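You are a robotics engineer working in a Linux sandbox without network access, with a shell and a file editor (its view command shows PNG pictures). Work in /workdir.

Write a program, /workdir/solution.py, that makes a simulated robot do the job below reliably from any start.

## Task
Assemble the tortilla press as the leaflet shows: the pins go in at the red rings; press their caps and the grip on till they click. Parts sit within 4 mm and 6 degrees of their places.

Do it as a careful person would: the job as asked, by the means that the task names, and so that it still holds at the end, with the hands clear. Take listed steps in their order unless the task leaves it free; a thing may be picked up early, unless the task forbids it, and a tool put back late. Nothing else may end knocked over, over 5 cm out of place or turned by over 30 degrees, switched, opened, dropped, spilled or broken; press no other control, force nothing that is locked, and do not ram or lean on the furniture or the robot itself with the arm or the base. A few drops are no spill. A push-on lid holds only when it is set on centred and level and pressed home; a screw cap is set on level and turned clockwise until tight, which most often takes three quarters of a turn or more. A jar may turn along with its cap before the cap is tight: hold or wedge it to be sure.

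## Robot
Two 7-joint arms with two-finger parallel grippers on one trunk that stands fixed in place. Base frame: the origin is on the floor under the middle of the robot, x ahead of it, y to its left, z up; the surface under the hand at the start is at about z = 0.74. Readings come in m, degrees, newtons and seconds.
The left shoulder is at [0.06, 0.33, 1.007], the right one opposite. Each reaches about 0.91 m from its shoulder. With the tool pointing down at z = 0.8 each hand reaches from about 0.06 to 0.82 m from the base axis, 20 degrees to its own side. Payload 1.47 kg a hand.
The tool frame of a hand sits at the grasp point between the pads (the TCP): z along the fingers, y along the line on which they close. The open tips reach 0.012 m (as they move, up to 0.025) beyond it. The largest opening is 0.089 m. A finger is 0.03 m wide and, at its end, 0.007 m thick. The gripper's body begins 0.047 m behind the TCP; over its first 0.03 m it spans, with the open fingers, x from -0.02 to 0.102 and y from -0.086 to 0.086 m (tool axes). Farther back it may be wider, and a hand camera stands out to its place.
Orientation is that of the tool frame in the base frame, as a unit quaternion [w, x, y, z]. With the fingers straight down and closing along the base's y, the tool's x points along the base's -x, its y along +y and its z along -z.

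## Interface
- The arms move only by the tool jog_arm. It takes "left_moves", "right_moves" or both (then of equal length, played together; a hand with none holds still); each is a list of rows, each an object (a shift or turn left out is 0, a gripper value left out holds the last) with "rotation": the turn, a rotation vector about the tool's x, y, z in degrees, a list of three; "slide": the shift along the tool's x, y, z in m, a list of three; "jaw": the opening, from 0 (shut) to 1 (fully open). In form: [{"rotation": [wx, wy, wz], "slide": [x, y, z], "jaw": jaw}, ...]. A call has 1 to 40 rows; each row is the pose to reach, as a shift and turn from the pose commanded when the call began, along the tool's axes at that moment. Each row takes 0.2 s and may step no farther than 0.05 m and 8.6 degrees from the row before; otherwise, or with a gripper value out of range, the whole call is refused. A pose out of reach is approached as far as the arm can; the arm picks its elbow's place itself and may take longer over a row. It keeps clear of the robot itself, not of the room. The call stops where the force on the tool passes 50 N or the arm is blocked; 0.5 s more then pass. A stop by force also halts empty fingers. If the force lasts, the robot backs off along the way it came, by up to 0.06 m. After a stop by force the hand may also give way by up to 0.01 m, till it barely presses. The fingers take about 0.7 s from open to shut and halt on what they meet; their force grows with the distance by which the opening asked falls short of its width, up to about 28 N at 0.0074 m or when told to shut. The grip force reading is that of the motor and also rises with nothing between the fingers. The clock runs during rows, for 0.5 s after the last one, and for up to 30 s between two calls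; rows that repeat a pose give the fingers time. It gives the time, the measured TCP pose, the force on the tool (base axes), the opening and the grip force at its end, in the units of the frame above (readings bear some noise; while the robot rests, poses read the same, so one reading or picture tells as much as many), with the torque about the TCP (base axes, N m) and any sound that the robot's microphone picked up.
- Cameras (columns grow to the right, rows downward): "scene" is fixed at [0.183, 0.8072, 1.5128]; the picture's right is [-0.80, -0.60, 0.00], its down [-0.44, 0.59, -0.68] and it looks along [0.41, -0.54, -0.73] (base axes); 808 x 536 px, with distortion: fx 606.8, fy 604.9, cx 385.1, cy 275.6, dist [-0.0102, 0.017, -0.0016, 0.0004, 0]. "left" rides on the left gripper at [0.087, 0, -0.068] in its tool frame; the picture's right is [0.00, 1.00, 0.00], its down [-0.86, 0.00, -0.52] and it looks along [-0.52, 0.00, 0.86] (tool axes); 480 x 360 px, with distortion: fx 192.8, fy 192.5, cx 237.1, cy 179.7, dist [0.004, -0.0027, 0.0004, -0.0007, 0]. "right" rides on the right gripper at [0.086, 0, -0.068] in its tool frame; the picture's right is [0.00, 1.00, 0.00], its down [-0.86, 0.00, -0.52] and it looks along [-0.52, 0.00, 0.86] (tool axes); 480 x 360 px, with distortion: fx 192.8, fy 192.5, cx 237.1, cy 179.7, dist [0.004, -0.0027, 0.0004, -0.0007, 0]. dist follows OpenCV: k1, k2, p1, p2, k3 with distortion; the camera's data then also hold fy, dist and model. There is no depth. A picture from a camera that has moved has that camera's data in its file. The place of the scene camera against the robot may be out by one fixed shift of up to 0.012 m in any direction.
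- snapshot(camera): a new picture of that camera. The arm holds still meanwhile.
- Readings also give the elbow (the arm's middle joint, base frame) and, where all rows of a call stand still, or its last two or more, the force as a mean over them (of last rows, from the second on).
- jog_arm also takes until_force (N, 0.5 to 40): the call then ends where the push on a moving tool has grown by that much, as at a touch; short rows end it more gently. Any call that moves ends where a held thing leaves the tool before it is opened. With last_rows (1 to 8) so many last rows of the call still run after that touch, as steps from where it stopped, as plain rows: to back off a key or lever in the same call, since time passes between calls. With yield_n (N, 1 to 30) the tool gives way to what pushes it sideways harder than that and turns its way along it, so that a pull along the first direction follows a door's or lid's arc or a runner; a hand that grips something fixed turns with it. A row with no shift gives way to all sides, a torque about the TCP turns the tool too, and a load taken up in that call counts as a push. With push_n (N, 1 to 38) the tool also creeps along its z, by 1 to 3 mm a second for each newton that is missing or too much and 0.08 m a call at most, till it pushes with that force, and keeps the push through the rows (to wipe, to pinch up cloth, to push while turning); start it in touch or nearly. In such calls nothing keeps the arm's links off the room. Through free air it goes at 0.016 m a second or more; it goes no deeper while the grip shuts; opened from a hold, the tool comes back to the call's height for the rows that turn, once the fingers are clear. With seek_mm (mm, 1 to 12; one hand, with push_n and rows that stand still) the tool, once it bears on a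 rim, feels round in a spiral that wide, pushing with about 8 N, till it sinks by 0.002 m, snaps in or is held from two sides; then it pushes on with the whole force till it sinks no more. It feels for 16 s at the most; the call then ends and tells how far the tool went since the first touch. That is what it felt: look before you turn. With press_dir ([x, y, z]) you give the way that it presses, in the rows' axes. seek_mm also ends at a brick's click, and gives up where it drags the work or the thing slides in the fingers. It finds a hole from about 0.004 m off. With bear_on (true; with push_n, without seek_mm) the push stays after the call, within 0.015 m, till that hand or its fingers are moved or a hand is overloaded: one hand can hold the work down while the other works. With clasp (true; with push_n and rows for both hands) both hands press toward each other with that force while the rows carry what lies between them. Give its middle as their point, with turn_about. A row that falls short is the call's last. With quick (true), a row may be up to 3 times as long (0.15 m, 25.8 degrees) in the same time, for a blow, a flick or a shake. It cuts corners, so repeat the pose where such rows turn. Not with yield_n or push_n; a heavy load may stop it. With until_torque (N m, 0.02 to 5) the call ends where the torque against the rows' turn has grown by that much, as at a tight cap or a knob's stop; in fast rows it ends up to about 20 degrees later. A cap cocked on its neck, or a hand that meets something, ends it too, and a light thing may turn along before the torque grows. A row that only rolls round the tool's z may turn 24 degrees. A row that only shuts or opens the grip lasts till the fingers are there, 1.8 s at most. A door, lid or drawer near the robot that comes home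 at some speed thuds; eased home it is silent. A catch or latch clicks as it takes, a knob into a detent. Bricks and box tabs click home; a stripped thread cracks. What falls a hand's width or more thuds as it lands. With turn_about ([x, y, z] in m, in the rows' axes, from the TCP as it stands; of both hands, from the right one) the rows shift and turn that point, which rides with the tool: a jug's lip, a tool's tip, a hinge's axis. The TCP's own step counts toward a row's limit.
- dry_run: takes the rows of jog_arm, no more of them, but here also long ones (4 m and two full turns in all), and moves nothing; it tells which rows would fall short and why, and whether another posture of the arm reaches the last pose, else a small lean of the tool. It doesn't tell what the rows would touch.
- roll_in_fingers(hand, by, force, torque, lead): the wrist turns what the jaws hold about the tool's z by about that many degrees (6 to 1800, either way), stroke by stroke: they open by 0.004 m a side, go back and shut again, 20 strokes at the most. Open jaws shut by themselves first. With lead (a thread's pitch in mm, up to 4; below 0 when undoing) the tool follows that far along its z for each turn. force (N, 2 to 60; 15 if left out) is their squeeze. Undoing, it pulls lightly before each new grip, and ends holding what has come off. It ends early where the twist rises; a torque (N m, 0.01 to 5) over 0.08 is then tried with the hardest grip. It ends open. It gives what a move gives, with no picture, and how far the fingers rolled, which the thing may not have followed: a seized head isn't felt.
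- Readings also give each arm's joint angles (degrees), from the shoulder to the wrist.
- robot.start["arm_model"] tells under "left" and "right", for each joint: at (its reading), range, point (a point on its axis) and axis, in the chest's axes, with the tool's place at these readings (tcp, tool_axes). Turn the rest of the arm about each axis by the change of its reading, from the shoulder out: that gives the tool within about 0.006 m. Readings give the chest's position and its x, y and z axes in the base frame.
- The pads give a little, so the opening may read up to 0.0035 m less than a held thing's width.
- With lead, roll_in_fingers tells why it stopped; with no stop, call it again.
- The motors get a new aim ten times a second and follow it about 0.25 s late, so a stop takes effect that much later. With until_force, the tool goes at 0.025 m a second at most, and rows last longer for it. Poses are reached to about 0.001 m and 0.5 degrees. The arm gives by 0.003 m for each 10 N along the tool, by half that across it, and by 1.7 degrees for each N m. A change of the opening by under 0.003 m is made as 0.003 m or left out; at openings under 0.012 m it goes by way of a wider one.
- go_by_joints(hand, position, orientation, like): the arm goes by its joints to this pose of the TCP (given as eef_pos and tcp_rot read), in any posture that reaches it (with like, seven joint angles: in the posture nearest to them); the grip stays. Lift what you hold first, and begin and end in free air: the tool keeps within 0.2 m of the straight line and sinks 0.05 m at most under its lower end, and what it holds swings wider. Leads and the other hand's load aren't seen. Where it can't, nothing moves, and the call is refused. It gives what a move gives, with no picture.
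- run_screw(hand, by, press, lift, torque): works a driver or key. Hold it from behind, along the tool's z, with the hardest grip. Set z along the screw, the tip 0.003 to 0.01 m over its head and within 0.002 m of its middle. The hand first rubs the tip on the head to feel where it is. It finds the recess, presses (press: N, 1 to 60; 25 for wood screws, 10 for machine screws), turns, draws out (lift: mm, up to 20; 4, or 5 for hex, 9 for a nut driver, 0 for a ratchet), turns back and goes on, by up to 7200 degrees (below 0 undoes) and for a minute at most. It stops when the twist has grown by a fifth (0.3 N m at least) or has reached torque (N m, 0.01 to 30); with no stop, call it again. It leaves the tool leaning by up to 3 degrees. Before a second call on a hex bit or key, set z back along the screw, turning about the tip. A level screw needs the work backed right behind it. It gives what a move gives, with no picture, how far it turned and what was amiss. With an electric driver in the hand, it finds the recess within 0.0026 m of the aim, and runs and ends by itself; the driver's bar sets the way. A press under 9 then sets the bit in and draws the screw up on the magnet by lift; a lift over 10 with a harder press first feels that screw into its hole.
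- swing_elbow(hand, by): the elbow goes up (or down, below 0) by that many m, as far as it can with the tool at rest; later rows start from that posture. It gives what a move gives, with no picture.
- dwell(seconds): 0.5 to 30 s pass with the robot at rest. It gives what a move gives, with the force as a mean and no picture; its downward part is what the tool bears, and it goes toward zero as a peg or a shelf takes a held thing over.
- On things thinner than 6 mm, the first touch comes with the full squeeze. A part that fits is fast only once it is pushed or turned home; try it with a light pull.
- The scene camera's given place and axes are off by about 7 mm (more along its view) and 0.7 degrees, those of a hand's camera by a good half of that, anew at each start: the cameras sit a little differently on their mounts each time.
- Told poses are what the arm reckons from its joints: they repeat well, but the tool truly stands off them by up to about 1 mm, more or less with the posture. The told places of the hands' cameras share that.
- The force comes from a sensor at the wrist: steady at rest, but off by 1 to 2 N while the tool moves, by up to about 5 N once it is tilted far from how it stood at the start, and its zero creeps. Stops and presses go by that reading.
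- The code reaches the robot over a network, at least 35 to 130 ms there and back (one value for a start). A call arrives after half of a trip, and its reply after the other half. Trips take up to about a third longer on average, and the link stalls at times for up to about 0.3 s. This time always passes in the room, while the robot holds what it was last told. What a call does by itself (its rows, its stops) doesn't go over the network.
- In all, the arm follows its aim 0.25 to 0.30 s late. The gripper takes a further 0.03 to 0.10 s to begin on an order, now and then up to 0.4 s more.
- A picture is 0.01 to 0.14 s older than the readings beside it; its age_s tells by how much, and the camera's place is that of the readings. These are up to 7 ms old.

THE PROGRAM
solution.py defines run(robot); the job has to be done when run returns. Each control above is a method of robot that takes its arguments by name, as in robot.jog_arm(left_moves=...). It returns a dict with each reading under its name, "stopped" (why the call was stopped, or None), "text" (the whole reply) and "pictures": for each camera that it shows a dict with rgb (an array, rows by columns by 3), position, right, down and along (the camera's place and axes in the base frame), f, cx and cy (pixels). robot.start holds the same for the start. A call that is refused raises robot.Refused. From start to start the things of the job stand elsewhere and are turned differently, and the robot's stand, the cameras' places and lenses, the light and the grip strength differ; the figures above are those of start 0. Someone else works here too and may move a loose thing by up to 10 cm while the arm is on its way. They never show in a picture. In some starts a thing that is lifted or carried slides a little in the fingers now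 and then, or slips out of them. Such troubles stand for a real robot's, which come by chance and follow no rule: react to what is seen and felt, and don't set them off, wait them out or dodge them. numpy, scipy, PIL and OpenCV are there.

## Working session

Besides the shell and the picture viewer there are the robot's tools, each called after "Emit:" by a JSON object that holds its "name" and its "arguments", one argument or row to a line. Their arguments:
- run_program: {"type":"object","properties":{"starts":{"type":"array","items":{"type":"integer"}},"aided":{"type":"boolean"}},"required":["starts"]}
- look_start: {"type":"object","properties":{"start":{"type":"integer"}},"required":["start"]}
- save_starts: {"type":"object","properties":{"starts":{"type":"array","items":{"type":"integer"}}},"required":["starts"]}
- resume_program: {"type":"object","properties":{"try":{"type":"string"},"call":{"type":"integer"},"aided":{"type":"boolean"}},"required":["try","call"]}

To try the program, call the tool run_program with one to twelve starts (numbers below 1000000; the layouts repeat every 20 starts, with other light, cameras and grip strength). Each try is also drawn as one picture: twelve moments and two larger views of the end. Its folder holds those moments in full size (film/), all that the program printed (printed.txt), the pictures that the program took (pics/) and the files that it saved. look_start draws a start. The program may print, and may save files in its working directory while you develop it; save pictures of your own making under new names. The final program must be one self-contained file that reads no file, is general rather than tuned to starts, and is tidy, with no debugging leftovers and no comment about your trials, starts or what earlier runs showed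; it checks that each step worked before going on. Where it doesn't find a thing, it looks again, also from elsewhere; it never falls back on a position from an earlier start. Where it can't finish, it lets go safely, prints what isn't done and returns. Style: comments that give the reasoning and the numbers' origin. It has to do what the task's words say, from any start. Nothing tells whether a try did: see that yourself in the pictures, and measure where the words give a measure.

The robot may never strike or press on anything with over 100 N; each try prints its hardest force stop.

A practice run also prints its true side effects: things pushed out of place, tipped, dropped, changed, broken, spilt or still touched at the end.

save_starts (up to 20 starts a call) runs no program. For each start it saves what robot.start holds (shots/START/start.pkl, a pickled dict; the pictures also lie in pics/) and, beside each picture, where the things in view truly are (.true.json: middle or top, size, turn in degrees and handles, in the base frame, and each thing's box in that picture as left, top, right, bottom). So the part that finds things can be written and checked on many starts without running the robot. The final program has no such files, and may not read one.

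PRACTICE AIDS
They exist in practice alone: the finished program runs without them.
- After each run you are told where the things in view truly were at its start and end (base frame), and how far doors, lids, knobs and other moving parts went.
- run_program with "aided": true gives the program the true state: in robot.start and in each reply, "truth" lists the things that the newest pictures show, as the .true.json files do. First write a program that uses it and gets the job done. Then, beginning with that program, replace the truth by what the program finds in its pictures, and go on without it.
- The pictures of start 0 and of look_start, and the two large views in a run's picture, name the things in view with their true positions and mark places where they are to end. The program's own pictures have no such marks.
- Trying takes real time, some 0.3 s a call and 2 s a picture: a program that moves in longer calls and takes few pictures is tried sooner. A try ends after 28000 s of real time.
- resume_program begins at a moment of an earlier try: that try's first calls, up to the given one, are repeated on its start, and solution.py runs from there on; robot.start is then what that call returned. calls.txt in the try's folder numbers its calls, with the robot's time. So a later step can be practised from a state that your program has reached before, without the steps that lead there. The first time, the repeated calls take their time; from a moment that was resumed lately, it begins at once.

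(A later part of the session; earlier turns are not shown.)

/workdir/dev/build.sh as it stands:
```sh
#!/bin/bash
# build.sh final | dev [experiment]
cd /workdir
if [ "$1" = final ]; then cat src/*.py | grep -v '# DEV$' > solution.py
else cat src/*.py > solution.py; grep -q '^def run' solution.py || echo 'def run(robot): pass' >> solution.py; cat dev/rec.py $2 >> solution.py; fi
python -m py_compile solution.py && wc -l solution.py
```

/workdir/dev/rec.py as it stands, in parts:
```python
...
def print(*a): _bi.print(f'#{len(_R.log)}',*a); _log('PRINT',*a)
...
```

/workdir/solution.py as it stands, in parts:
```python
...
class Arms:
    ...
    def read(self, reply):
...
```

```bash
cd /workdir && sed -n 2020,2420p solution.py
```

```text
        # The tip meets the first post 99 mm short of home, the part between the posts at 75 mm
        # and the second post at 38 mm; it halts just past each. The cap meets the tip at 13 mm.
        return [Seat(f"{name} pin", pin, base, home, (122, 88, 64, 28, 0), 42, ring, faces[1:]),
                Seat(f"{name} pin's cap", cap, base, cap_home, (24, 0), 6, post, faces)]

    faces = ((world.grip, lever_home @ grip_home @ frame(-GRIP_HALF * MM), 8.5),
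             (lever, lever_home @ frame(0, -LEVER_HALF * MM, LEVER_HOLE[1] * MM, yaw=90), 13))
    # The lid and the lever first halt just over the tall posts. The grip meets its peg at 29 mm.
    return [Seat("lid", world.lid, base, frame(z=LID_SEAT * MM), (92, 48, -1)),
            *hinge("lid's", world.pins[0], world.caps[0], LID_BORE),
            Seat("lever", lever, base, lever_home, (46, 6, -1)),
            *hinge("lever's", world.pins[1], world.caps[1], LEVER_BORE),
            Seat("grip", world.grip, lever, grip_home, (42, 0), 8, lever, faces)]


class Assembly(Handler):
    """Works through the leaflet's steps, and checks each one."""

    def __init__(self, robot):
        super().__init__(robot)
        self.seats = leaflet_steps(self.world)
        self.base_lost = False

    def measure_base(self, view):
        """Measure the base as this arm sees it: a little tilt takes up the error of the arm's told pose."""
        world, base = self.world, self.world.base
        level = frame(*base.pose[:2, 3], BENCH, heading(base.pose[:, 0]))
        firm = spread(level, view.tool, (1.2,) * 3, (0.3,) * 3)
        fit, pose = world.refit(base, level, [view], firm, on_level(level))
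        if fit > FAIR:
            world.put(base, pose)
        elif not world.search(base, [view]):
            self.base_lost = True
            raise Setback("the base is not where it was")

    def measure_seated(self, seat, view, unsure=False):
        """Measure a part that was left in its seat. Returns whether it is to be seen there."""
        guess = seat.target(max(0, seat.misfit()[0]) * seat.axial)
        if seat.axial:
            firm, loose = (spread(guess, guess, (along, 1, 1), (20, 0.7, 0.7)) for along in (2.5, 14))
        else:
            hinge = guess @ frame(y=(LID_HOLE if seat.part is self.world.lid else LEVER_HOLE)[0] * MM)
            firm = spread(guess, hinge, (2, 2, 0.5), (0.3, 0.2, 2.5))
            loose = spread(guess, guess, (6, 6, 6), (4, 4, 4))
        fit, pose = self.world.refit(seat.part, guess, [view], firm, loose if unsure else firm)
        if fit > FAIR:
            self.world.put(seat.part, pose)
        return fit > FAIR

    def station_base(self, seat):
        """Slide the base by one of its posts, if the arms could hardly do the remaining steps where it is."""
        base, remaining = self.world.base, [s for s in self.seats if s.axial and not s.checked]
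        plan = self.planner.better_station(remaining, 1.6 if seat.tries < 3 else 0.8)
        if plan:
            hand, grasp, width, end = plan
            self.pick(base, hand, grasp, width)
            self.feel(hand, [end @ base.grasp], 20)
            self.let_go(hand, width)
            self.measure_base(self.inspect(base))

    def watch(self, seat):
        """Put the free hand where it sees the press, and the lid or lever from the side; returns its view."""
        part, base = seat.part, self.world.base
        points = [carry(thing.pose, thing.shape.corners) for thing in (base, seat.anchor if seat.axial else part)]
        rays = [base.pose[:3, :3] @ (x, y, -1.3) for x in (-1, 1) for y in (-0.7, 0, 0.7)] + [-UP] * seat.axial
        return self.observe(np.vstack(points) + 3 * MM * UP, 0.28, rays, [seat.target() @ part.grasp])

    def sight(self, seat, view):
        """Measure the press in the watching hand's view, and the held part too if it is a big one."""
        self.measure_base(view)
        if seat.anchor is not self.world.base:
            self.measure_seated(seat.anchor.seat, view)
        if not seat.axial:
            self.check_hold(seat.part, view)
        _, off, angle = seat.misfit()
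        if off > 0.015 or angle > 20:
            raise Setback(f"the {seat.name} is far off its line")

    def line_up(self, seat):
        """Look along a held part at its seat. Returns by how much this arm sees the seat elsewhere.

        With both in one picture, the errors of the arms' told poses drop out.
        """
        part, landmark, expected = seat.part, seat.landmark, seat.anchor.pose
        view = self.look(part.hand)
        self.check_hold(part, view)
        height = 1.5 if seat.anchor is self.world.base else 0.2  # the lever's outline tells little of its height
        errors = spread(expected, expected @ seat.home, (0.7, 2.5, height), (0.2,) * 3)
        others = self.world.things(seat.anchor)
        pose = fit_pose(landmark, expected, errors, [view], others)
        point = carry(seat.target(seat.stops[0]), part.shape.high * (1, 0, 0))
        seen = agreement(landmark, pose, [view], others) > FAIR
        return seen * (carry(pose @ inv(expected), point) - point)

    def advance(self, seat, offset, stop, force):
        """Bring a held part onto its line, `offset` aside, and along it to a stop. Returns how far it got."""
        part = seat.part
        poses = [shifted(seat.target(short), offset) @ part.grasp for short in (seat.misfit()[0], stop)]
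        self.feel(part.hand, poses, force, pace=0.003)
        return seat.misfit()[0]

    def draw_back(self, seat, short):
        """Draw a held part straight back, until it is that far short of home."""
        hand = seat.part.hand
        self.feel(hand, [shifted(self.arms.tool[hand], (seat.misfit()[0] - short) * seat.way)], 20)

    def nudges(self, seat):
        axes = (seat.anchor.pose @ seat.home)[:3, :3].T
        return iter(NUDGES @ axes[[2, 1] if seat.axial else [0, 1]])

    def guide(self, seat):
        """Move a held part home from stop to stop; where it is blocked, back off and try a little aside."""
        hand, nudges = seat.part.hand, self.nudges(seat)
        nudge, offset = next(nudges), np.zeros(3)
        for _ in range(len(seat.stops) + 2 * len(NUDGES)):
            short = seat.misfit()[0]
            if seat.axial and short > seat.stops[0] - 5 * MM:
                offset = self.line_up(seat)
            stop = next((stop for stop in seat.stops if stop < short - 6 * MM), seat.stops[-1])
            short = self.advance(seat, offset + nudge, stop, SLIDE if seat.axial else TOUCH)
            # So near home a pin halts only as the hand holds it too stiffly, or a finger rubs on the lid.
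            if short < seat.nearly and (stop == seat.stops[-1] or short > stop + 3 * MM):
                return
            # The look also tells whether the part has only pushed the base ahead of it.
            self.sight(seat, self.look(OTHER[hand]))
            short = seat.misfit()[0]
            if short > max(stop + 3 * MM, seat.nearly):
                nudge = next(nudges, None)
                if nudge is None:
                    break
                outside = seat.axial and short > seat.stops[1] + 5 * MM
                self.draw_back(seat, seat.stops[0] if outside else short + 5 * MM)
        raise Setback(f"the {seat.name} does not go in")

    def prop(self, seat, hand, tool, way, short=0.0):
        """Bring a hand's shut fingertips along `way` up to a face. Returns the force reading in free air."""
        self.travel(hand, shifted(tool, -(short + LEAD_IN) * way), 0, [shifted(tool, 0.005 * way)])
        zero = self.arms.force[hand]
        self.feel(hand, [tool], TOUCH if seat.snaps else SLIDE, pace=0.004)
        self.busy.add(hand)
        return zero

    def squeeze(self, seat, hand, homes, zeros):
        """Press a push fit between the hands, `hand` in front. Returns False if it is blocked at its mouth.

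        `homes` are the hands' poses once it is home, and `zeros` their force readings in free air.
        Each arm yields like a spring of about 1.1 N/mm, so both lean in, the one that pushes less
        first: that way the press stays where it is.
        """
        arms, ways = self.arms, {hand: seat.way, OTHER[hand]: -seat.way}
        aims = {side: arms.tool[side][:3, 3] for side in SIDE}
        arms.clicked = blocked = False
        try:
            for _ in range(30):
                push = {side: (zeros[side] - arms.force[side]) @ ways[side] for side in SIDE}
                short = sum((homes[side] - arms.tool[side])[:3, 3] @ ways[side] for side in SIDE)
                # A held part meets its peg 11 to 13 mm past the first stop; 6 mm farther it is surely on.
                blocked = seat.part.hand and min(push.values()) > 8 and short > seat.stops[0] - 18 * MM
                # Hands that close in too far have missed, or the part slides in the fingers.
                if arms.clicked or blocked or max(push.values()) > HARDEST_PUSH or short < -8 * MM:
                    break
                shifts = {side: 3 * MM * (push[side] < push[OTHER[side]] + 3.5) * ways[side] for side in SIDE}
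                aims = {side: aims[side] + shifts[side] for side in SIDE}
                if arms.shift_both(shifts):  # after a stop the arms no longer lean in
                    aims = {side: arms.tool[side][:3, 3] for side in SIDE}
                    break
                self.track()
        finally:
            leaning = {side: (aims[side] - arms.tool[side][:3, 3]) @ ways[side] for side in SIDE}
            arms.shift_both({side: -(leaning[side] + MM) * ways[side] for side in SIDE})
        seat.clicked = arms.clicked
        self.track()
        return not blocked

    def press(self, seat):
        """Push a held cap or the grip on, against the other hand, until it clicks."""
        part, hand, other = seat.part, seat.part.hand, OTHER[seat.part.hand]
        offset, props = self.line_up(seat), self.planner.props(seat, seat.faces[1])
        costs = self.planner.prop_costs(other, props, seat.target() @ part.grasp)
        if not np.isfinite(costs.min()):
            self.arms.failed[hand].append(seat.target() @ part.grasp)
            raise Setback(f"the {other} hand cannot back the {seat.name}")
        tool = props[0][costs.argmin()]
        zeros = {other: self.prop(seat, other, tool, -seat.way), hand: self.arms.force[hand]}
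        for nudge in self.nudges(seat):
            self.advance(seat, offset + nudge, 0, TOUCH)
            if self.squeeze(seat, hand, {hand: seat.target() @ part.grasp, other: tool}, zeros):
                return
            self.draw_back(seat, seat.stops[0])
            self.feel(other, [tool], TOUCH, pace=0.004)  # the pin may have been pushed back
            offset = self.line_up(seat)
        part.front_known = False  # it may be the wrong way round
        raise Setback(f"the {seat.name} does not go on")

    def finish(self, seat):
        """Push a part that is nearly home the rest of the way with shut fingertips, a push fit from both ends."""
        shorts = max(0, seat.misfit()[0]), 0
        props = [self.planner.props(seat, face, short) for face, short in zip(seat.faces, shorts)]
        costs = self.planner.tip_costs(*props)
        if not np.isfinite(costs.min()):
            self.world.mounted.remove(seat.part)
            raise Setback("the fingertips cannot get at it")
        side, *choices = np.unravel_index(costs.argmin(), costs.shape)
        hand = list(SIDE)[side]
        ways = {hand: seat.way, OTHER[hand]: -seat.way}
        homes = {side: poses[k] for side, (poses, _), k in zip(ways, props, choices)}
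        zeros = {side: self.prop(seat, side, homes[side], ways[side], shorts[side != hand]) for side in reversed(homes)}
        if seat.snaps:
            self.squeeze(seat, hand, homes, zeros)
        self.world.put(seat.part, seat.target((homes[hand] - self.arms.tool[hand])[:3, 3] @ seat.way))
        for side in homes:
            self.stand_off(side, ways[side])

    def stand_off(self, hand, way):
        self.feel(hand, [shifted(self.arms.tool[hand], -0.02 * way)], BUMP)
        self.busy.discard(hand)

    def mount(self, seat):
        part = seat.part
        end = self.fetch(part, self.planner.goal_for(seat))
        hand = part.hand
        short, off, _ = seat.misfit()
        if off > 0.005 or short > seat.stops[0]:
            hover = shifted(end, -seat.stops[0] * seat.way)
            self.travel(hand, hover @ part.grasp, onward=[end @ part.grasp])
        self.busy = {hand}
        self.sight(seat, self.watch(seat))
        if seat.snaps:
            self.press(seat)
        else:
            self.guide(seat)
        self.world.mounted.append(part)
        self.let_go(hand, part.width)
        if seat.snaps:
            self.stand_off(OTHER[hand], -seat.way)
        self.busy = set()

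    def examine(self, seat):
        """Look from up to three sides whether a part is home or nearly; if not, it counts as loose again."""
        part, seen = seat.part, False
        for ray in ((0, 0, -1), (0.6, 0.6, -1), (-0.6, -0.6, -1)):
            view = self.inspect(part, self.world.base.pose[:3, :3] @ ray)
            self.measure_base(view)
            for earlier in self.seats[:self.seats.index(seat)]:
                if not earlier.axial:
                    self.measure_seated(earlier, view)
            seen |= self.measure_seated(seat, view, unsure=not seat.clicked)
            if part.kind.nose and self.world.front_signs(part, view)[3] < -PLAIN:
                part.front_known, seen = False, True
                break
            short, off, angle = seat.misfit()
            # A part on its line may have come out a little as the fingers let go.
            near = short < seat.nearly * (1.5 if seat.axial else 1)
            if seat.clicked or (seen and near and off < 0.003 and angle < 4):
                return
        self.world.mounted.remove(part)
        part.pose, part.fallen = part.pose if seen else None, not seen
        raise Setback("it is not in its place")

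    def recover(self, seat):
        """After a setback, draw both hands back from the press; a held part stays held."""
        self.busy = set()
        for hand in SIDE:
            tool = self.arms.tool[hand]
            if hand == seat.part.hand:
                short, off, _ = seat.misfit()
                if off < 0.015 and short < seat.stops[0]:
                    self.draw_back(seat, seat.stops[0])
            elif self.held(hand):
                self.let_go(hand, self.held(hand).width)
            elif self.clearance(hand, tool, self.arms.opening[hand]) < 0.008:
                self.feel(hand, [tool @ HOVER], 20)

    def start_afresh(self, seat):
        """What fails again may have a hidden cause: drop the grasp, look at everything, and check the step before."""
        if seat.part.hand:
            self.put_aside(seat.part)
        self.world.take_stock(self.sweep())
        earlier = self.seats[self.seats.index(seat) - 1]
        if seat.part in self.world.pins and seat.part not in self.world.mounted and not self.base_lost:
            earlier.checked = False
            self.examine(earlier)
            # The pin's cone finds a hole from 2.7 mm off at the most.
            if abs((inv(earlier.target()) @ earlier.part.pose)[1, 3]) > 1.5 * MM:
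                self.world.mounted.remove(earlier.part)
                raise Setback(f"the {earlier.name} has to be set right first")
            earlier.checked = True

    def attempt(self, seat):
        world = self.world
        seat.tries += 1
        if seat.tries > 1:
            self.recover(seat)
        if seat.tries in (1, ATTEMPTS - 2):
            self.arms.failed = {hand: [] for hand in SIDE}
        if seat.tries % 3 == 0:
            self.start_afresh(seat)
        elif seat.tries == 1 and any(part.pose is None for part in world.parts):
            world.take_stock(self.sweep())  # a part that has not been found is an unknown obstacle
        if self.base_lost or world.base.pose is None:
            self.locate(world.base)
            self.base_lost = False
        if seat.part not in world.mounted:
            if not seat.part.hand:
                self.station_base(seat)
            self.mount(seat)
        self.examine(seat)
        if not seat.done:
            self.finish(seat)
            self.examine(seat)
        if not seat.done:
            raise Setback("it is not quite home")
        seat.checked = True

    def assemble(self):
        """Work on the first step that is not done, for as long as it has tries left. Returns whether all are."""
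        while not all(seat.checked for seat in self.seats):
            seat = next(seat for seat in self.seats if not seat.checked)
            if seat.tries >= ATTEMPTS:
                with contextlib.suppress(Setback, self.robot.Refused):
                    self.recover(seat)
                return False
            try:
                self.attempt(seat)
            except (Setback, self.robot.Refused) as setback:
                print(f"{seat.name}: {setback}")
        return True

    def skew(self):
        """Look how far the lid, the lever or the grip lies beside the base's centre line, at the worst."""
        world, view = self.world, self.inspect(self.world.lever)
        self.measure_base(view)
        parts = [part for part in (world.lid, world.lever, world.grip) if self.measure_seated(part.seat, view)]
        return max((abs((inv(world.base.pose) @ part.pose)[0, 3]) for part in parts), default=np.inf)

    def centre(self):
        """Shut the jaws on the lever and, 8 mm deep, on the lid's rib under it, which is just as wide."""
        world, width = self.world, self.world.lever.kind.pinches[0].width
        height = (LID_SEAT + RIB_TOP - 8) * MM
        grasps = np.array([frame(0, y * MM, height, roll=lean) @ tool_at((0, 0, tip_reach(width)), spin)
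                           for y in (25, 10, 40) for lean in range(-20, 21, 10) for spin in (90, -90)])
        costs = np.array([self.planner.effort(hand, world.base.pose @ grasps) for hand in SIDE])

        def room(side, k):
            gaps = [gap(hand_shape(width + 20 * MM), world.base.pose @ grasps[k] @ back, world.obstacles(), 0.006)
                    for back in (np.eye(4), HOVER)]
            return tightness(min(gaps)), (list(SIDE)[side], grasps[k])

        choice = cheapest(costs, room)[1]
        if choice is None:
            raise Setback("the fingers cannot get at the lever")
        hand, grasp = choice
        self.travel(hand, world.base.pose @ grasp @ HOVER, width + 20 * MM, [world.base.pose @ grasp])
        self.measure_base(self.look(hand))
        self.creep(hand, [world.base.pose @ grasp @ HOVER, world.base.pose @ grasp])
        self.arms.set_jaw(hand, 0)
        self.let_go(hand, width + 5 * MM)

    def straighten(self):
        """The lid and the lever have play on their pins. Centre them if need be; returns whether they are."""
        skew = np.inf
        for number in range(3):
            try:
                skew = self.skew()
                if skew < 2 * MM or number == 2:
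                    break
                self.centre()
            except (Setback, self.robot.Refused) as setback:
                print(f"straightening: {setback}")
        return skew < 4 * MM

    def leave(self):
        """Put down what is still held, and take both hands clear."""
        self.busy = set()
        for hand in SIDE:
            part = self.held(hand)
            if part:
                with contextlib.suppress(Setback, self.robot.Refused):
                    self.put_aside(part)
            if self.held(hand):
                with contextlib.suppress(Setback, self.robot.Refused):
                    self.feel(hand, [shifted(self.arms.tool[hand], -0.3 * UP)], TOUCH)
                    self.let_go(hand, part.width)
        for hand in SIDE:
            with contextlib.suppress(Setback, self.robot.Refused):
                self.clear_away(hand)


def run(robot):
    job = Assembly(robot)
    straight = False
    try:
        job.survey()
        straight = job.assemble() and job.straighten()
    except Exception as trouble:  # whatever it is, the hands must end empty and clear
        print(f"stopped: {trouble!r}")
    job.leave()
    left = [seat.name for seat in job.seats if not seat.checked] or ["centring the lid and the lever"]
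    print("The press is assembled." if straight else "Not done: " + ", ".join(left))
```

```bash
cd /workdir && for f in src/*.py; do echo "$f: head[$(head -3 $f | cut -c1-20 | tr '\n' '|')] tail[$(tail -2 $f | cut -c1-20 | tr '\n' '|')]"; done
python - <<'E'
import glob,re
fs=sorted(glob.glob('/workdir/src/*.py'))
for i,f in enumerate(fs):
    t=open(f).read().strip('\n')+'\n'
    if i: t='\n\n'+t
    open(f,'w').write(t)
E
dev/build.sh final; grep -n -B3 -A2 "^# -----" solution.py | cut -c1-60; awk 'length>120' solution.py | wc -l; md5sum solution.py
```

```text
src/a_geometry.py: head["""Assemble a tortil||The leaflet's order |] tail[            best = c|    return best|]
src/b_parts.py: head[|# ------------------|# All dimensions wer|] tail[        """Whether i|        return abs(s|]
src/c_vision.py: head[|# ------------------||] tail[    return matches||]
src/d_world.py: head[|# ------------------||] tail[        if fit > FAI|            self.res|]
src/e_arms.py: head[|# ------------------||] tail[                    ||]
src/f_planner.py: head[||# ------------------|] tail[|        return cheap|]
src/g_handler.py: head[||# ------------------|] tail[            self.lay|        raise Setbac|]
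src/h_job.py: head[||# ------------------|] tail[    left = [seat.nam|    print("The press|]
2420 solution.py
32-    """An action did not go as planned; the step can be t
33-
34-
35:# -------------------------------------------------------
36-
37-def unit(v):
--
211-    return best
212-
213-
214:# ------------------------------------------------------
215-# All dimensions were measured on pictures of the parts 
216-
--
401-        return abs(self.pose[2, 0]) > 0.8
402-
403-
404:# ------------------------------------------------------
405-
406-class Camera:
--
869-    return matches
870-
871-
872:# ------------------------------------------------------
873-
874-# In a good view a true pose reaches an agreement of 0.5
--
1114-            self.rest.pose = pose
1115-
1116-
1117:# -----------------------------------------------------
1118-
1119-FINGERS_DOWN = np.diag([-1.0, 1, -1, 1])  # with the ca
--
1268-                        lean + share * (end_lean - lean
1269-
1270-
1271:# -----------------------------------------------------
1272-
1273-SPARE, RELEASE = 9 * MM, 5 * MM  # the jaws open this m
--
1627-        return cheapest(costs, outcome, sum(efforts), s
1628-
1629-
1630:# -----------------------------------------------------
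1631-
1632-# The force reading is off by up to 2 N in motion, and 
--
1996-        raise Setback(f"the {part.name} cannot be taken
1997-
1998-
1999:# -----------------------------------------------------
2000-
2001-ATTEMPTS = 8  # for each step
0
ca1b435ad80482ef60b372b9ab6fb4c6  solution.py
```

Emit:
{"name": "run_program", "arguments": {
  "starts": [104,105,106,107,108,109,110,111,112,113,114,115]
}}

```text
start 104: the program ran to its end; ended at 810 s after 345 calls; force stops 0; side effects: none; picture: runs/034_start104/film.png
truly, at the start (base frame, m): press base middle [0.557, 0.158, 0.796], turned -86.0 degrees; press lid middle [0.584, 0.439, 0.763], turned -55.0 degrees; press lever middle [0.668, 0.005, 0.754], turned -94.0 degrees; hinge pin middle [0.454, -0.125, 0.76], turned -81.0 degrees; hinge pin middle [0.508, -0.116, 0.76], turned -81.0 degrees; lever grip middle [0.69, -0.084, 0.752], turned -110.0 degrees; end cap middle [0.604, -0.09, 0.751], turned 14.0 degrees; end cap middle [0.662, -0.193, 0.751], turned -16.0 degrees; pin rest middle [0.48, -0.116, 0.75], turned -81.0 degrees
truly, at the end (base frame, m): press base middle [0.557, 0.159, 0.796], turned -87.0 degrees; press lid middle [0.577, 0.16, 0.793], turned -86.0 degrees; press lever middle [0.533, 0.157, 0.831], turned -87.0 degrees; hinge pin middle [0.672, 0.164, 0.794], turned -177.0 degrees; hinge pin middle [0.44, 0.15, 0.83], turned -88.0 degrees; lever grip middle [0.651, 0.163, 0.831], turned -87.0 degrees; end cap middle [0.437, 0.204, 0.83], turned -178.0 degrees; end cap middle [0.669, 0.218, 0.794], turned -177.0 degrees; brass wing nut middle [0.435, 0.735, 0.75], turned -90.0 degrees; drip pan middle [0.575, 0.655, 0.752], turned 0.0 degrees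; pressure knob middle [0.56, 0.745, 0.779], turned -90.0 degrees; parts board middle [0.56, 0.805, 0.758], turned -90.0 degrees; crank handle middle [0.675, 0.751, 0.752], turned 148.0 degrees
The press is assembled.

start 105: the program ran to its end; ended at 891 s after 384 calls; force stops 0; side effects: none; picture: runs/034_start105/film.png
truly, at the start (base frame, m): press base middle [0.608, 0.303, 0.796], turned -80.0 degrees; press lid middle [0.574, 0.57, 0.763], turned 1.0 degrees; press lever middle [0.749, 0.113, 0.754], turned -94.0 degrees; hinge pin middle [0.498, 0.012, 0.76], turned -95.0 degrees; hinge pin middle [0.552, 0.008, 0.76], turned -95.0 degrees; lever grip middle [0.803, 0.012, 0.752], turned -114.0 degrees; end cap middle [0.645, 0.006, 0.751], turned 42.0 degrees; end cap middle [0.662, -0.075, 0.751], turned 3.0 degrees; pin rest middle [0.525, 0.015, 0.75], turned -95.0 degrees
truly, at the end (base frame, m): press base middle [0.592, 0.292, 0.796], turned -85.0 degrees; press lid middle [0.61, 0.294, 0.793], turned -85.0 degrees; press lever middle [0.568, 0.292, 0.831], turned -85.0 degrees; hinge pin middle [0.476, 0.281, 0.83], turned -87.0 degrees; lever grip middle [0.686, 0.301, 0.831], turned -85.0 degrees; end cap middle [0.702, 0.354, 0.794], turned -175.0 degrees; end cap middle [0.471, 0.336, 0.83], turned -176.0 degrees; drip pan middle [0.625, 0.755, 0.752], turned 0.0 degrees; brass wing nut middle [0.485, 0.835, 0.75], turned -90.0 degrees; brass wing nut middle [0.545, 0.835, 0.75], turned -90.0 degrees; pressure knob middle [0.61, 0.845, 0.779], turned -90.0 degrees
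The press is assembled.

start 106: the program ran to its end; ended at 862 s after 386 calls; force stops 0; side effects: none; picture: runs/034_start106/film.png
truly, at the start (base frame, m): press base middle [0.639, 0.146, 0.796], turned -86.0 degrees; press lid middle [0.626, 0.448, 0.763], turned 146.0 degrees; press lever middle [0.625, -0.001, 0.754], turned -86.0 degrees; hinge pin middle [0.528, -0.168, 0.76], turned -104.0 degrees; hinge pin middle [0.58, -0.181, 0.76], turned -104.0 degrees; lever grip middle [0.766, -0.111, 0.752], turned -84.0 degrees; end cap middle [0.583, -0.093, 0.751], turned 28.0 degrees; end cap middle [0.726, -0.171, 0.751], turned 13.0 degrees; pin rest middle [0.556, -0.17, 0.75], turned -104.0 degrees
truly, at the end (base frame, m): press base middle [0.639, 0.147, 0.796], turned -87.0 degrees; press lid middle [0.659, 0.149, 0.793], turned -86.0 degrees; press lever middle [0.617, 0.146, 0.831], turned -86.0 degrees; hinge pin middle [0.755, 0.152, 0.794], turned -177.0 degrees; hinge pin middle [0.524, 0.138, 0.83], turned -104.0 degrees; lever grip middle [0.736, 0.153, 0.831], turned -86.0 degrees; end cap middle [0.52, 0.192, 0.83], turned -177.0 degrees; end cap middle [0.751, 0.206, 0.794], turned -177.0 degrees; drip pan middle [0.625, 0.655, 0.752], turned 0.0 degrees; pressure knob middle [0.61, 0.745, 0.779], turned -90.0 degrees; parts board middle [0.61, 0.805, 0.758], turned -90.0 degrees
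The press is assembled.

start 107: the program ran to its end; ended at 1064 s after 466 calls; force stops 0; side effects: none; picture: runs/034_start107/film.png
truly, at the start (base frame, m): press base middle [0.606, 0.204, 0.796], turned -94.0 degrees; press lid middle [0.627, 0.501, 0.763], turned -19.0 degrees; press lever middle [0.717, 0.041, 0.754], turned -80.0 degrees; hinge pin middle [0.479, -0.1, 0.76], turned -74.0 degrees; hinge pin middle [0.531, -0.086, 0.76], turned -74.0 degrees; lever grip middle [0.771, -0.044, 0.752], turned -87.0 degrees; end cap middle [0.606, -0.142, 0.751], turned -17.0 degrees; end cap middle [0.705, -0.144, 0.751], turned 9.0 degrees; pin rest middle [0.503, -0.088, 0.75], turned -74.0 degrees
truly, at the end (base frame, m): press base middle [0.611, 0.204, 0.796], turned -91.0 degrees; press lid middle [0.631, 0.205, 0.793], turned -91.0 degrees; press lever middle [0.588, 0.202, 0.831], turned -91.0 degrees; hinge pin middle [0.494, 0.204, 0.83], turned -92.0 degrees; lever grip middle [0.706, 0.2, 0.831], turned -91.0 degrees; end cap middle [0.495, 0.258, 0.83], turned 1.0 degrees; end cap middle [0.727, 0.255, 0.794], turned 179.0 degrees; brass wing nut middle [0.485, 0.785, 0.75], turned -90.0 degrees; drip pan middle [0.625, 0.705, 0.752], turned 0.0 degrees; brass wing nut middle [0.545, 0.785, 0.75], turned -90.0 degrees; pressure knob middle [0.61, 0.795, 0.779], turned -90.0 degrees; lower bearing middle [0.485, 0.86, 0.753], turned -90.0 degrees; parts board middle [0.61, 0.855, 0.758], turned -90.0 degrees; upper bearing middle [0.547, 0.86, 0.775], turned -90.0 degrees
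The press is assembled.

start 108: the program ran to its end; ended at 847 s after 370 calls; force stops 0; side effects: none; picture: runs/034_start108/film.png
truly, at the start (base frame, m): press base middle [0.519, 0.132, 0.796], turned -178.0 degrees; press lid middle [0.538, 0.407, 0.763], turned -179.0 degrees; press lever middle [0.612, -0.051, 0.754], turned -94.0 degrees; hinge pin middle [0.422, -0.184, 0.76], turned -104.0 degrees; hinge pin middle [0.474, -0.197, 0.76], turned -104.0 degrees; lever grip middle [0.682, -0.136, 0.752], turned -107.0 degrees; end cap middle [0.596, -0.159, 0.751], turned 34.0 degrees; end cap middle [0.544, -0.206, 0.751], turned -21.0 degrees; pin rest middle [0.449, -0.185, 0.75], turned -104.0 degrees
truly, at the end (base frame, m): press base middle [0.521, 0.131, 0.796], turned -179.0 degrees; press lid middle [0.521, 0.11, 0.793], turned -179.0 degrees; press lever middle [0.52, 0.153, 0.831], turned -179.0 degrees; hinge pin middle [0.521, 0.015, 0.794], turned -94.0 degrees; hinge pin middle [0.516, 0.247, 0.83], turned -89.0 degrees; lever grip middle [0.522, 0.034, 0.831], turned -179.0 degrees; end cap middle [0.57, 0.248, 0.83], turned -89.0 degrees; end cap middle [0.576, 0.016, 0.794], turned 91.0 degrees; drip pan middle [0.575, 0.605, 0.752], turned 0.0 degrees; crank handle middle [0.675, 0.701, 0.752], turned 148.0 degrees; pin rest middle [0.449, -0.185, 0.75], turned -104.0 degrees
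lever: the lever has moved
The press is assembled.

start 109: the program ran to its end; ended at 959 s after 468 calls; force stops 0; side effects: none; picture: runs/034_start109/film.png
truly, at the start (base frame, m): press base middle [0.599, 0.154, 0.796], turned -87.0 degrees; press lid middle [0.548, 0.435, 0.763], turned 154.0 degrees; press lever middle [0.528, 0.001, 0.754], turned -92.0 degrees; hinge pin middle [0.459, -0.168, 0.76], turned -80.0 degrees; hinge pin middle [0.512, -0.158, 0.76], turned -80.0 degrees; lever grip middle [0.642, -0.11, 0.752], turned -99.0 degrees; end cap middle [0.548, -0.054, 0.751], turned 33.0 degrees; end cap middle [0.657, -0.18, 0.751], turned 40.0 degrees; pin rest middle [0.485, -0.158, 0.75], turned -80.0 degrees
truly, at the end (base frame, m): press base middle [0.6, 0.154, 0.796], turned -86.0 degrees; press lid middle [0.62, 0.156, 0.793], turned -86.0 degrees; press lever middle [0.578, 0.153, 0.831], turned -86.0 degrees; hinge pin middle [0.716, 0.161, 0.794], turned -176.0 degrees; hinge pin middle [0.484, 0.144, 0.83], turned 1.0 degrees; lever grip middle [0.697, 0.161, 0.831], turned -86.0 degrees; end cap middle [0.481, 0.199, 0.83], turned -177.0 degrees; end cap middle [0.712, 0.215, 0.794], turned -176.0 degrees; drip pan middle [0.575, 0.655, 0.752], turned 0.0 degrees; crank handle middle [0.675, 0.751, 0.752], turned 148.0 degrees; pin rest middle [0.485, -0.158, 0.75], turned -80.0 degrees
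lever: the lever does not go in
lever: the lever slipped out of the fingers
The press is assembled.

start 110: the program ran to its end; ended at 910 s after 389 calls; force stops 0; side effects: none; picture: runs/034_start110/film.png
truly, at the start (base frame, m): press base middle [0.611, 0.138, 0.796], turned -91.0 degrees; press lid middle [0.616, 0.41, 0.763], turned 130.0 degrees; press lever middle [0.636, -0.062, 0.754], turned -87.0 degrees; hinge pin middle [0.47, -0.19, 0.76], turned -103.0 degrees; hinge pin middle [0.522, -0.202, 0.76], turned -103.0 degrees; lever grip middle [0.597, -0.128, 0.752], turned -95.0 degrees; end cap middle [0.68, -0.166, 0.751], turned -3.0 degrees; end cap middle [0.781, -0.158, 0.751], turned 4.0 degrees; pin rest middle [0.497, -0.191, 0.75], turned -103.0 degrees
truly, at the end (base frame, m): press base middle [0.611, 0.139, 0.796], turned -91.0 degrees; press lid middle [0.631, 0.14, 0.793], turned -91.0 degrees; press lever middle [0.588, 0.14, 0.831], turned -91.0 degrees; hinge pin middle [0.727, 0.136, 0.794], turned 179.0 degrees; hinge pin middle [0.493, 0.14, 0.83], turned -3.0 degrees; lever grip middle [0.706, 0.138, 0.831], turned -91.0 degrees; end cap middle [0.728, 0.19, 0.794], turned 179.0 degrees; end cap middle [0.494, 0.195, 0.83], turned 179.0 degrees; brass wing nut middle [0.435, 0.685, 0.75], turned -90.0 degrees; pressure knob middle [0.56, 0.695, 0.779], turned -90.0 degrees; brass wing nut middle [0.495, 0.685, 0.75], turned -90.0 degrees; drip pan middle [0.575, 0.605, 0.752], turned 0.0 degrees; parts board middle [0.56, 0.755, 0.758], turned -90.0 degrees; upper bearing middle [0.497, 0.76, 0.775], turned -90.0 degrees; coil spring middle [0.56, 0.765, 0.761], turned -90.0 degrees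; crank handle middle [0.675, 0.701, 0.752], turned 148.0 degrees
The press is assembled.

start 111: the program ran to its end; ended at 929 s after 388 calls; force stops 0; side effects: none; picture: runs/034_start111/film.png
truly, at the start (base frame, m): press base middle [0.604, 0.168, 0.796], turned -83.0 degrees; press lid middle [0.582, 0.457, 0.763], turned 83.0 degrees; press lever middle [0.548, 0.002, 0.754], turned -98.0 degrees; hinge pin middle [0.468, -0.185, 0.76], turned -57.0 degrees; hinge pin middle [0.514, -0.156, 0.76], turned -57.0 degrees; lever grip middle [0.743, -0.078, 0.752], turned -56.0 degrees; end cap middle [0.642, -0.074, 0.751], turned 49.0 degrees; end cap middle [0.597, -0.178, 0.751], turned 9.0 degrees; pin rest middle [0.488, -0.166, 0.75], turned -57.0 degrees
truly, at the end (base frame, m): press base middle [0.606, 0.169, 0.796], turned -83.0 degrees; press lid middle [0.625, 0.173, 0.793], turned -83.0 degrees; press lever middle [0.583, 0.167, 0.831], turned -82.0 degrees; hinge pin middle [0.489, 0.153, 0.83], turned 6.0 degrees; hinge pin middle [0.721, 0.183, 0.794], turned -173.0 degrees; lever grip middle [0.7, 0.183, 0.831], turned -82.0 degrees; end cap middle [0.482, 0.207, 0.83], turned -173.0 degrees; end cap middle [0.714, 0.237, 0.794], turned -173.0 degrees; brass wing nut middle [0.435, 0.735, 0.75], turned -90.0 degrees; drip pan middle [0.575, 0.655, 0.752], turned 0.0 degrees; pressure knob middle [0.56, 0.745, 0.779], turned -90.0 degrees; brass wing nut middle [0.495, 0.735, 0.75], turned -90.0 degrees; lower bearing middle [0.435, 0.81, 0.753], turned -90.0 degrees; parts board middle [0.56, 0.805, 0.758], turned -90.0 degrees; upper bearing middle [0.497, 0.81, 0.775], turned -90.0 degrees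; crank handle middle [0.675, 0.751, 0.752], turned 148.0 degrees
The press is assembled.

start 112: the program ran to its end; ended at 968 s after 422 calls; force stops 0; side effects: none; picture: runs/034_start112/film.png
truly, at the start (base frame, m): press base middle [0.594, 0.098, 0.796], turned -91.0 degrees; press lid middle [0.618, 0.39, 0.763], turned 133.0 degrees; press lever middle [0.674, -0.066, 0.754], turned -90.0 degrees; hinge pin middle [0.531, -0.214, 0.76], turned -95.0 degrees; hinge pin middle [0.584, -0.218, 0.76], turned -95.0 degrees; lever grip middle [0.844, -0.078, 0.752], turned -80.0 degrees; end cap middle [0.697, -0.245, 0.751], turned -16.0 degrees; end cap middle [0.699, -0.116, 0.751], turned -19.0 degrees; pin rest middle [0.558, -0.211, 0.75], turned -95.0 degrees
truly, at the end (base frame, m): press base middle [0.595, 0.098, 0.796], turned -91.0 degrees; press lid middle [0.614, 0.098, 0.793], turned -91.0 degrees; press lever middle [0.57, 0.099, 0.831], turned -91.0 degrees; hinge pin middle [0.71, 0.096, 0.794], turned 179.0 degrees; hinge pin middle [0.477, 0.098, 0.83], turned -79.0 degrees; lever grip middle [0.688, 0.097, 0.831], turned -91.0 degrees; end cap middle [0.477, 0.153, 0.83], turned 12.0 degrees; end cap middle [0.71, 0.15, 0.794], turned 179.0 degrees; brass wing nut middle [0.485, 0.685, 0.75], turned -90.0 degrees; brass wing nut middle [0.545, 0.685, 0.75], turned -90.0 degrees; pressure knob middle [0.61, 0.695, 0.779], turned -90.0 degrees; drip pan middle [0.625, 0.605, 0.752], turned 0.0 degrees; lower bearing middle [0.485, 0.76, 0.753], turned -90.0 degrees; upper bearing middle [0.547, 0.76, 0.775], turned -90.0 degrees; parts board middle [0.61, 0.755, 0.758], turned -90.0 degrees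; coil spring middle [0.61, 0.765, 0.761], turned -90.0 degrees
lever: the lever slipped out of the fingers
The press is assembled.

start 113: the program ran to its end; ended at 810 s after 362 calls; force stops 0; side effects: none; picture: runs/034_start113/film.png
truly, at the start (base frame, m): press base middle [0.63, 0.173, 0.796], turned -105.0 degrees; press lid middle [0.559, 0.465, 0.763], turned 38.0 degrees; press lever middle [0.675, -0.009, 0.754], turned -85.0 degrees; hinge pin middle [0.475, -0.101, 0.76], turned -103.0 degrees; hinge pin middle [0.528, -0.113, 0.76], turned -103.0 degrees; lever grip middle [0.694, -0.083, 0.752], turned -118.0 degrees; end cap middle [0.634, -0.14, 0.751], turned -18.0 degrees; end cap middle [0.597, -0.074, 0.751], turned 14.0 degrees; pin rest middle [0.503, -0.102, 0.75], turned -103.0 degrees
truly, at the end (base frame, m): press base middle [0.631, 0.174, 0.796], turned -104.0 degrees; press lid middle [0.65, 0.169, 0.793], turned -103.0 degrees; press lever middle [0.609, 0.179, 0.831], turned -103.0 degrees; hinge pin middle [0.744, 0.145, 0.794], turned -105.0 degrees; hinge pin middle [0.518, 0.199, 0.83], turned -105.0 degrees; lever grip middle [0.724, 0.151, 0.831], turned -103.0 degrees; end cap middle [0.53, 0.252, 0.83], turned 166.0 degrees; end cap middle [0.757, 0.198, 0.794], turned 166.0 degrees; brass wing nut middle [0.485, 0.735, 0.75], turned -90.0 degrees; brass wing nut middle [0.545, 0.735, 0.75], turned -90.0 degrees; drip pan middle [0.625, 0.655, 0.752], turned 0.0 degrees; pressure knob middle [0.61, 0.745, 0.779], turned -90.0 degrees; lower bearing middle [0.485, 0.81, 0.753], turned -90.0 degrees; upper bearing middle [0.547, 0.81, 0.775], turned -90.0 degrees; parts board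 middle [0.61, 0.805, 0.758], turned -90.0 degrees; coil spring middle [0.61, 0.815, 0.761], turned -90.0 degrees
The press is assembled.

start 114: the program ran to its end; ended at 1035 s after 463 calls; force stops 0; side effects: none; picture: runs/034_start114/film.png
truly, at the start (base frame, m): press base middle [0.616, 0.18, 0.796], turned 84.0 degrees; press lid middle [0.596, 0.444, 0.763], turned -94.0 degrees; press lever middle [0.727, 0.01, 0.754], turned -86.0 degrees; hinge pin middle [0.494, -0.093, 0.76], turned -95.0 degrees; hinge pin middle [0.548, -0.097, 0.76], turned -95.0 degrees; lever grip middle [0.702, -0.069, 0.752], turned -105.0 degrees; end cap middle [0.624, -0.061, 0.751], turned 19.0 degrees; end cap middle [0.633, -0.2, 0.751], turned 19.0 degrees; pin rest middle [0.521, -0.09, 0.75], turned -95.0 degrees
truly, at the end (base frame, m): press base middle [0.616, 0.178, 0.796], turned 84.0 degrees; press lid middle [0.596, 0.181, 0.793], turned 84.0 degrees; press lever middle [0.638, 0.177, 0.831], turned 84.0 degrees; hinge pin middle [0.5, 0.192, 0.794], turned 83.0 degrees; hinge pin middle [0.731, 0.17, 0.83], turned 90.0 degrees; lever grip middle [0.519, 0.189, 0.831], turned 84.0 degrees; end cap middle [0.495, 0.138, 0.794], turned 174.0 degrees; drip pan middle [0.625, 0.655, 0.752], turned 0.0 degrees; pressure knob middle [0.61, 0.745, 0.779], turned -90.0 degrees; parts board middle [0.61, 0.805, 0.758], turned -90.0 degrees
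lever: the lever has moved
The press is assembled.

start 115: the program ran to its end; ended at 904 s after 399 calls; force stops 0; side effects: none; picture: runs/034_start115/film.png
truly, at the start (base frame, m): press base middle [0.612, 0.175, 0.796], turned -77.0 degrees; press lid middle [0.595, 0.472, 0.763], turned 99.0 degrees; press lever middle [0.719, 0.009, 0.754], turned -94.0 degrees; hinge pin middle [0.462, -0.098, 0.76], turned -126.0 degrees; hinge pin middle [0.506, -0.13, 0.76], turned -126.0 degrees; lever grip middle [0.625, -0.093, 0.752], turned -65.0 degrees; end cap middle [0.602, -0.156, 0.751], turned 10.0 degrees; end cap middle [0.775, -0.143, 0.751], turned -19.0 degrees; pin rest middle [0.487, -0.11, 0.75], turned -126.0 degrees
truly, at the end (base frame, m): press base middle [0.616, 0.177, 0.796], turned -77.0 degrees; press lid middle [0.635, 0.183, 0.793], turned -76.0 degrees; press lever middle [0.594, 0.172, 0.831], turned -77.0 degrees; hinge pin middle [0.503, 0.148, 0.83], turned -78.0 degrees; hinge pin middle [0.728, 0.202, 0.794], turned -167.0 degrees; lever grip middle [0.71, 0.198, 0.831], turned -77.0 degrees; end cap middle [0.716, 0.256, 0.794], turned -167.0 degrees; end cap middle [0.491, 0.201, 0.83], turned -168.0 degrees; drip pan middle [0.575, 0.655, 0.752], turned 0.0 degrees; pressure knob middle [0.56, 0.745, 0.779], turned -90.0 degrees; parts board middle [0.56, 0.805, 0.758], turned -90.0 degrees; crank handle middle [0.675, 0.751, 0.752], turned 148.0 degrees
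The press is assembled.
```

```bash
cd /workdir && ls runs/034_start104 runs/034_start104/film; cat > tmp/chk.py <<'E'
import numpy as np
D={
104:("0.557 0.159 -87",[("lid",.577,.16,.793,-86),("lever",.533,.157,.831,-87),("pin",.672,.164,.794),("pin",.44,.15,.83),("grip",.651,.163,.831,-87),("cap",.437,.204,.83),("cap",.669,.218,.794)]),
105:("0.592 0.292 -85",[("lid",.61,.294,.793,-85),("lever",.568,.292,.831,-85),("pin",.476,.281,.83),("grip",.686,.301,.831,-85),("cap",.702,.354,.794),("cap",.471,.336,.83)]),
106:("0.639 0.147 -87",[("lid",.659,.149,.793,-86),("lever",.617,.146,.831,-86),("pin",.755,.152,.794),("pin",.524,.138,.83),("grip",.736,.153,.831,-86),("cap",.52,.192,.83),("cap",.751,.206,.794)]),
107:("0.611 0.204 -91",[("lid",.631,.205,.793,-91),("lever",.588,.202,.831,-91),("pin",.494,.204,.83),("grip",.706,.2,.831,-91),("cap",.495,.258,.83),("cap",.727,.255,.794)]),
108:("0.521 0.131 -179",[("lid",.521,.11,.793,-179),("lever",.52,.153,.831,-179),("pin",.521,.015,.794),("pin",.516,.247,.83),("grip",.522,.034,.831,-179),("cap",.57,.248,.83),("cap",.576,.016,.794)]),
109:("0.6 0.154 -86",[("lid",.62,.156,.793,-86),("lever",.578,.153,.831,-86),("pin",.716,.161,.794),("pin",.484,.144,.83),("grip",.697,.161,.831,-86),("cap",.481,.199,.83),("cap",.712,.215,.794)]),
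110:("0.611 0.139 -91",[("lid",.631,.14,.793,-91),("lever",.588,.14,.831,-91),("pin",.727,.136,.794),("pin",.493,.14,.83),("grip",.706,.138,.831,-91),("cap",.728,.19,.794),("cap",.494,.195,.83)]),
111:("0.606 0.169 -83",[("lid",.625,.173,.793,-83),("lever",.583,.167,.831,-82),("pin",.489,.153,.83),("pin",.721,.183,.794),("grip",.7,.183,.831,-82),("cap",.482,.207,.83),("cap",.714,.237,.794)]),
112:("0.595 0.098 -91",[("lid",.614,.098,.793,-91),("lever",.57,.099,.831,-91),("pin",.71,.096,.794),("pin",.477,.098,.83),("grip",.688,.097,.831,-91),("cap",.477,.153,.83),("cap",.71,.15,.794)]),
113:("0.631 0.174 -104",[("lid",.65,.169,.793,-103),("lever",.609,.179,.831,-103),("pin",.744,.145,.794),("pin",.518,.199,.83),("grip",.724,.151,.831,-103),("cap",.53,.252,.83),("cap",.757,.198,.794)]),
114:("0.616 0.178 84",[("lid",.596,.181,.793,84),("lever",.638,.177,.831,84),("pin",.5,.192,.794),("pin",.731,.17,.83),("grip",.519,.189,.831,84),("cap",.495,.138,.794)]),
115:("0.616 0.177 -77",[("lid",.635,.183,.793,-76),("lever",.594,.172,.831,-77),("pin",.503,.148,.83),("pin",.728,.202,.794),("grip",.71,.198,.831,-77),("cap",.716,.256,.794),("cap",.491,.201,.83)]),
}
for s,(b,ps) in D.items():
    x,y,a=map(float,b.split()); c,sn=np.cos(np.radians(a)),np.sin(np.radians(a))
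    out=[]
    for p in ps:
        dx,dy=p[1]-x,p[2]-y
        out.append(f"{p[0]}({1e3*(c*dx+sn*dy):.1f},{1e3*(-sn*dx+c*dy):.1f},{1e3*p[3]:.0f})")
    print(s,' '.join(out))
E
python tmp/chk.py
```

```text
runs/034_start104:
calls.txt
film
film.png
pics
printed.txt
solution.py

runs/034_start104/film:
00_0s.png
01_29s.png
02_81s.png
03_106s.png
04_140s.png
05_179s.png
06_261s.png
07_326s.png
08_414s.png
09_523s.png
10_723s.png
11_810s.png
104 lid(0.0,20.0,793) lever(0.7,-24.1,831) pin(1.0,115.1,794) pin(2.9,-117.3,830) grip(0.9,94.1,831) cap(-51.2,-117.5,830) cap(-53.1,114.9,794)
105 lid(-0.4,18.1,793) lever(-2.1,-23.9,831) pin(0.8,-116.5,830) grip(-0.8,94.4,831) cap(-52.2,115.0,794) cap(-54.4,-116.7,830)
106 lid(-1.0,20.1,793) lever(-0.2,-22.0,831) pin(1.1,116.1,794) pin(3.0,-115.3,830) grip(-0.9,97.2,831) cap(-51.2,-116.5,830) cap(-53.1,114.9,794)
107 lid(-1.3,20.0,793) lever(2.4,-23.0,831) pin(2.0,-117.0,830) grip(2.3,95.1,831) cap(-52.0,-116.9,830) cap(-53.0,115.1,794)
108 lid(0.4,21.0,793) lever(0.6,-22.0,831) pin(2.0,116.0,794) pin(3.0,-116.1,830) grip(0.7,97.0,831) cap(-51.0,-116.1,830) cap(-53.0,115.9,794)
109 lid(-0.6,20.1,793) lever(-0.5,-22.0,831) pin(1.1,116.2,794) pin(1.9,-116.4,830) grip(-0.2,97.3,831) cap(-53.2,-115.6,830) cap(-53.0,116.0,794)
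110 lid(-1.3,20.0,793) lever(-0.6,-23.0,831) pin(1.0,116.0,794) pin(1.1,-118.0,830) grip(-0.7,95.0,831) cap(-53.0,116.1,794) cap(-53.9,-118.0,830)
111 lid(-1.7,19.3,793) lever(-0.8,-23.1,831) pin(1.6,-118.1,830) pin(0.1,115.8,794) grip(-2.4,95.0,831) cap(-52.8,-118.4,830) cap(-54.3,115.5,794)
112 lid(-0.3,19.0,793) lever(-0.6,-25.0,831) pin(-0.0,115.0,794) pin(2.1,-118.0,830) grip(-0.6,93.0,831) cap(-52.9,-118.9,830) cap(-54.0,114.1,794)
113 lid(0.3,19.6,793) lever(0.5,-22.6,831) pin(0.8,116.7,794) pin(3.1,-115.7,830) grip(-0.2,95.8,831) cap(-51.2,-116.9,830) cap(-53.8,116.5,794)
114 lid(0.9,20.2,793) lever(1.3,-22.0,831) pin(1.8,116.8,794) pin(4.1,-115.2,830) grip(0.8,97.6,831) cap(-52.4,116.2,794)
115 lid(-1.6,19.9,793) lever(-0.1,-22.6,831) pin(2.8,-116.6,830) pin(0.8,114.8,794) grip(0.7,96.3,831) cap(-54.5,115.2,794) cap(-51.5,-116.4,830)
```

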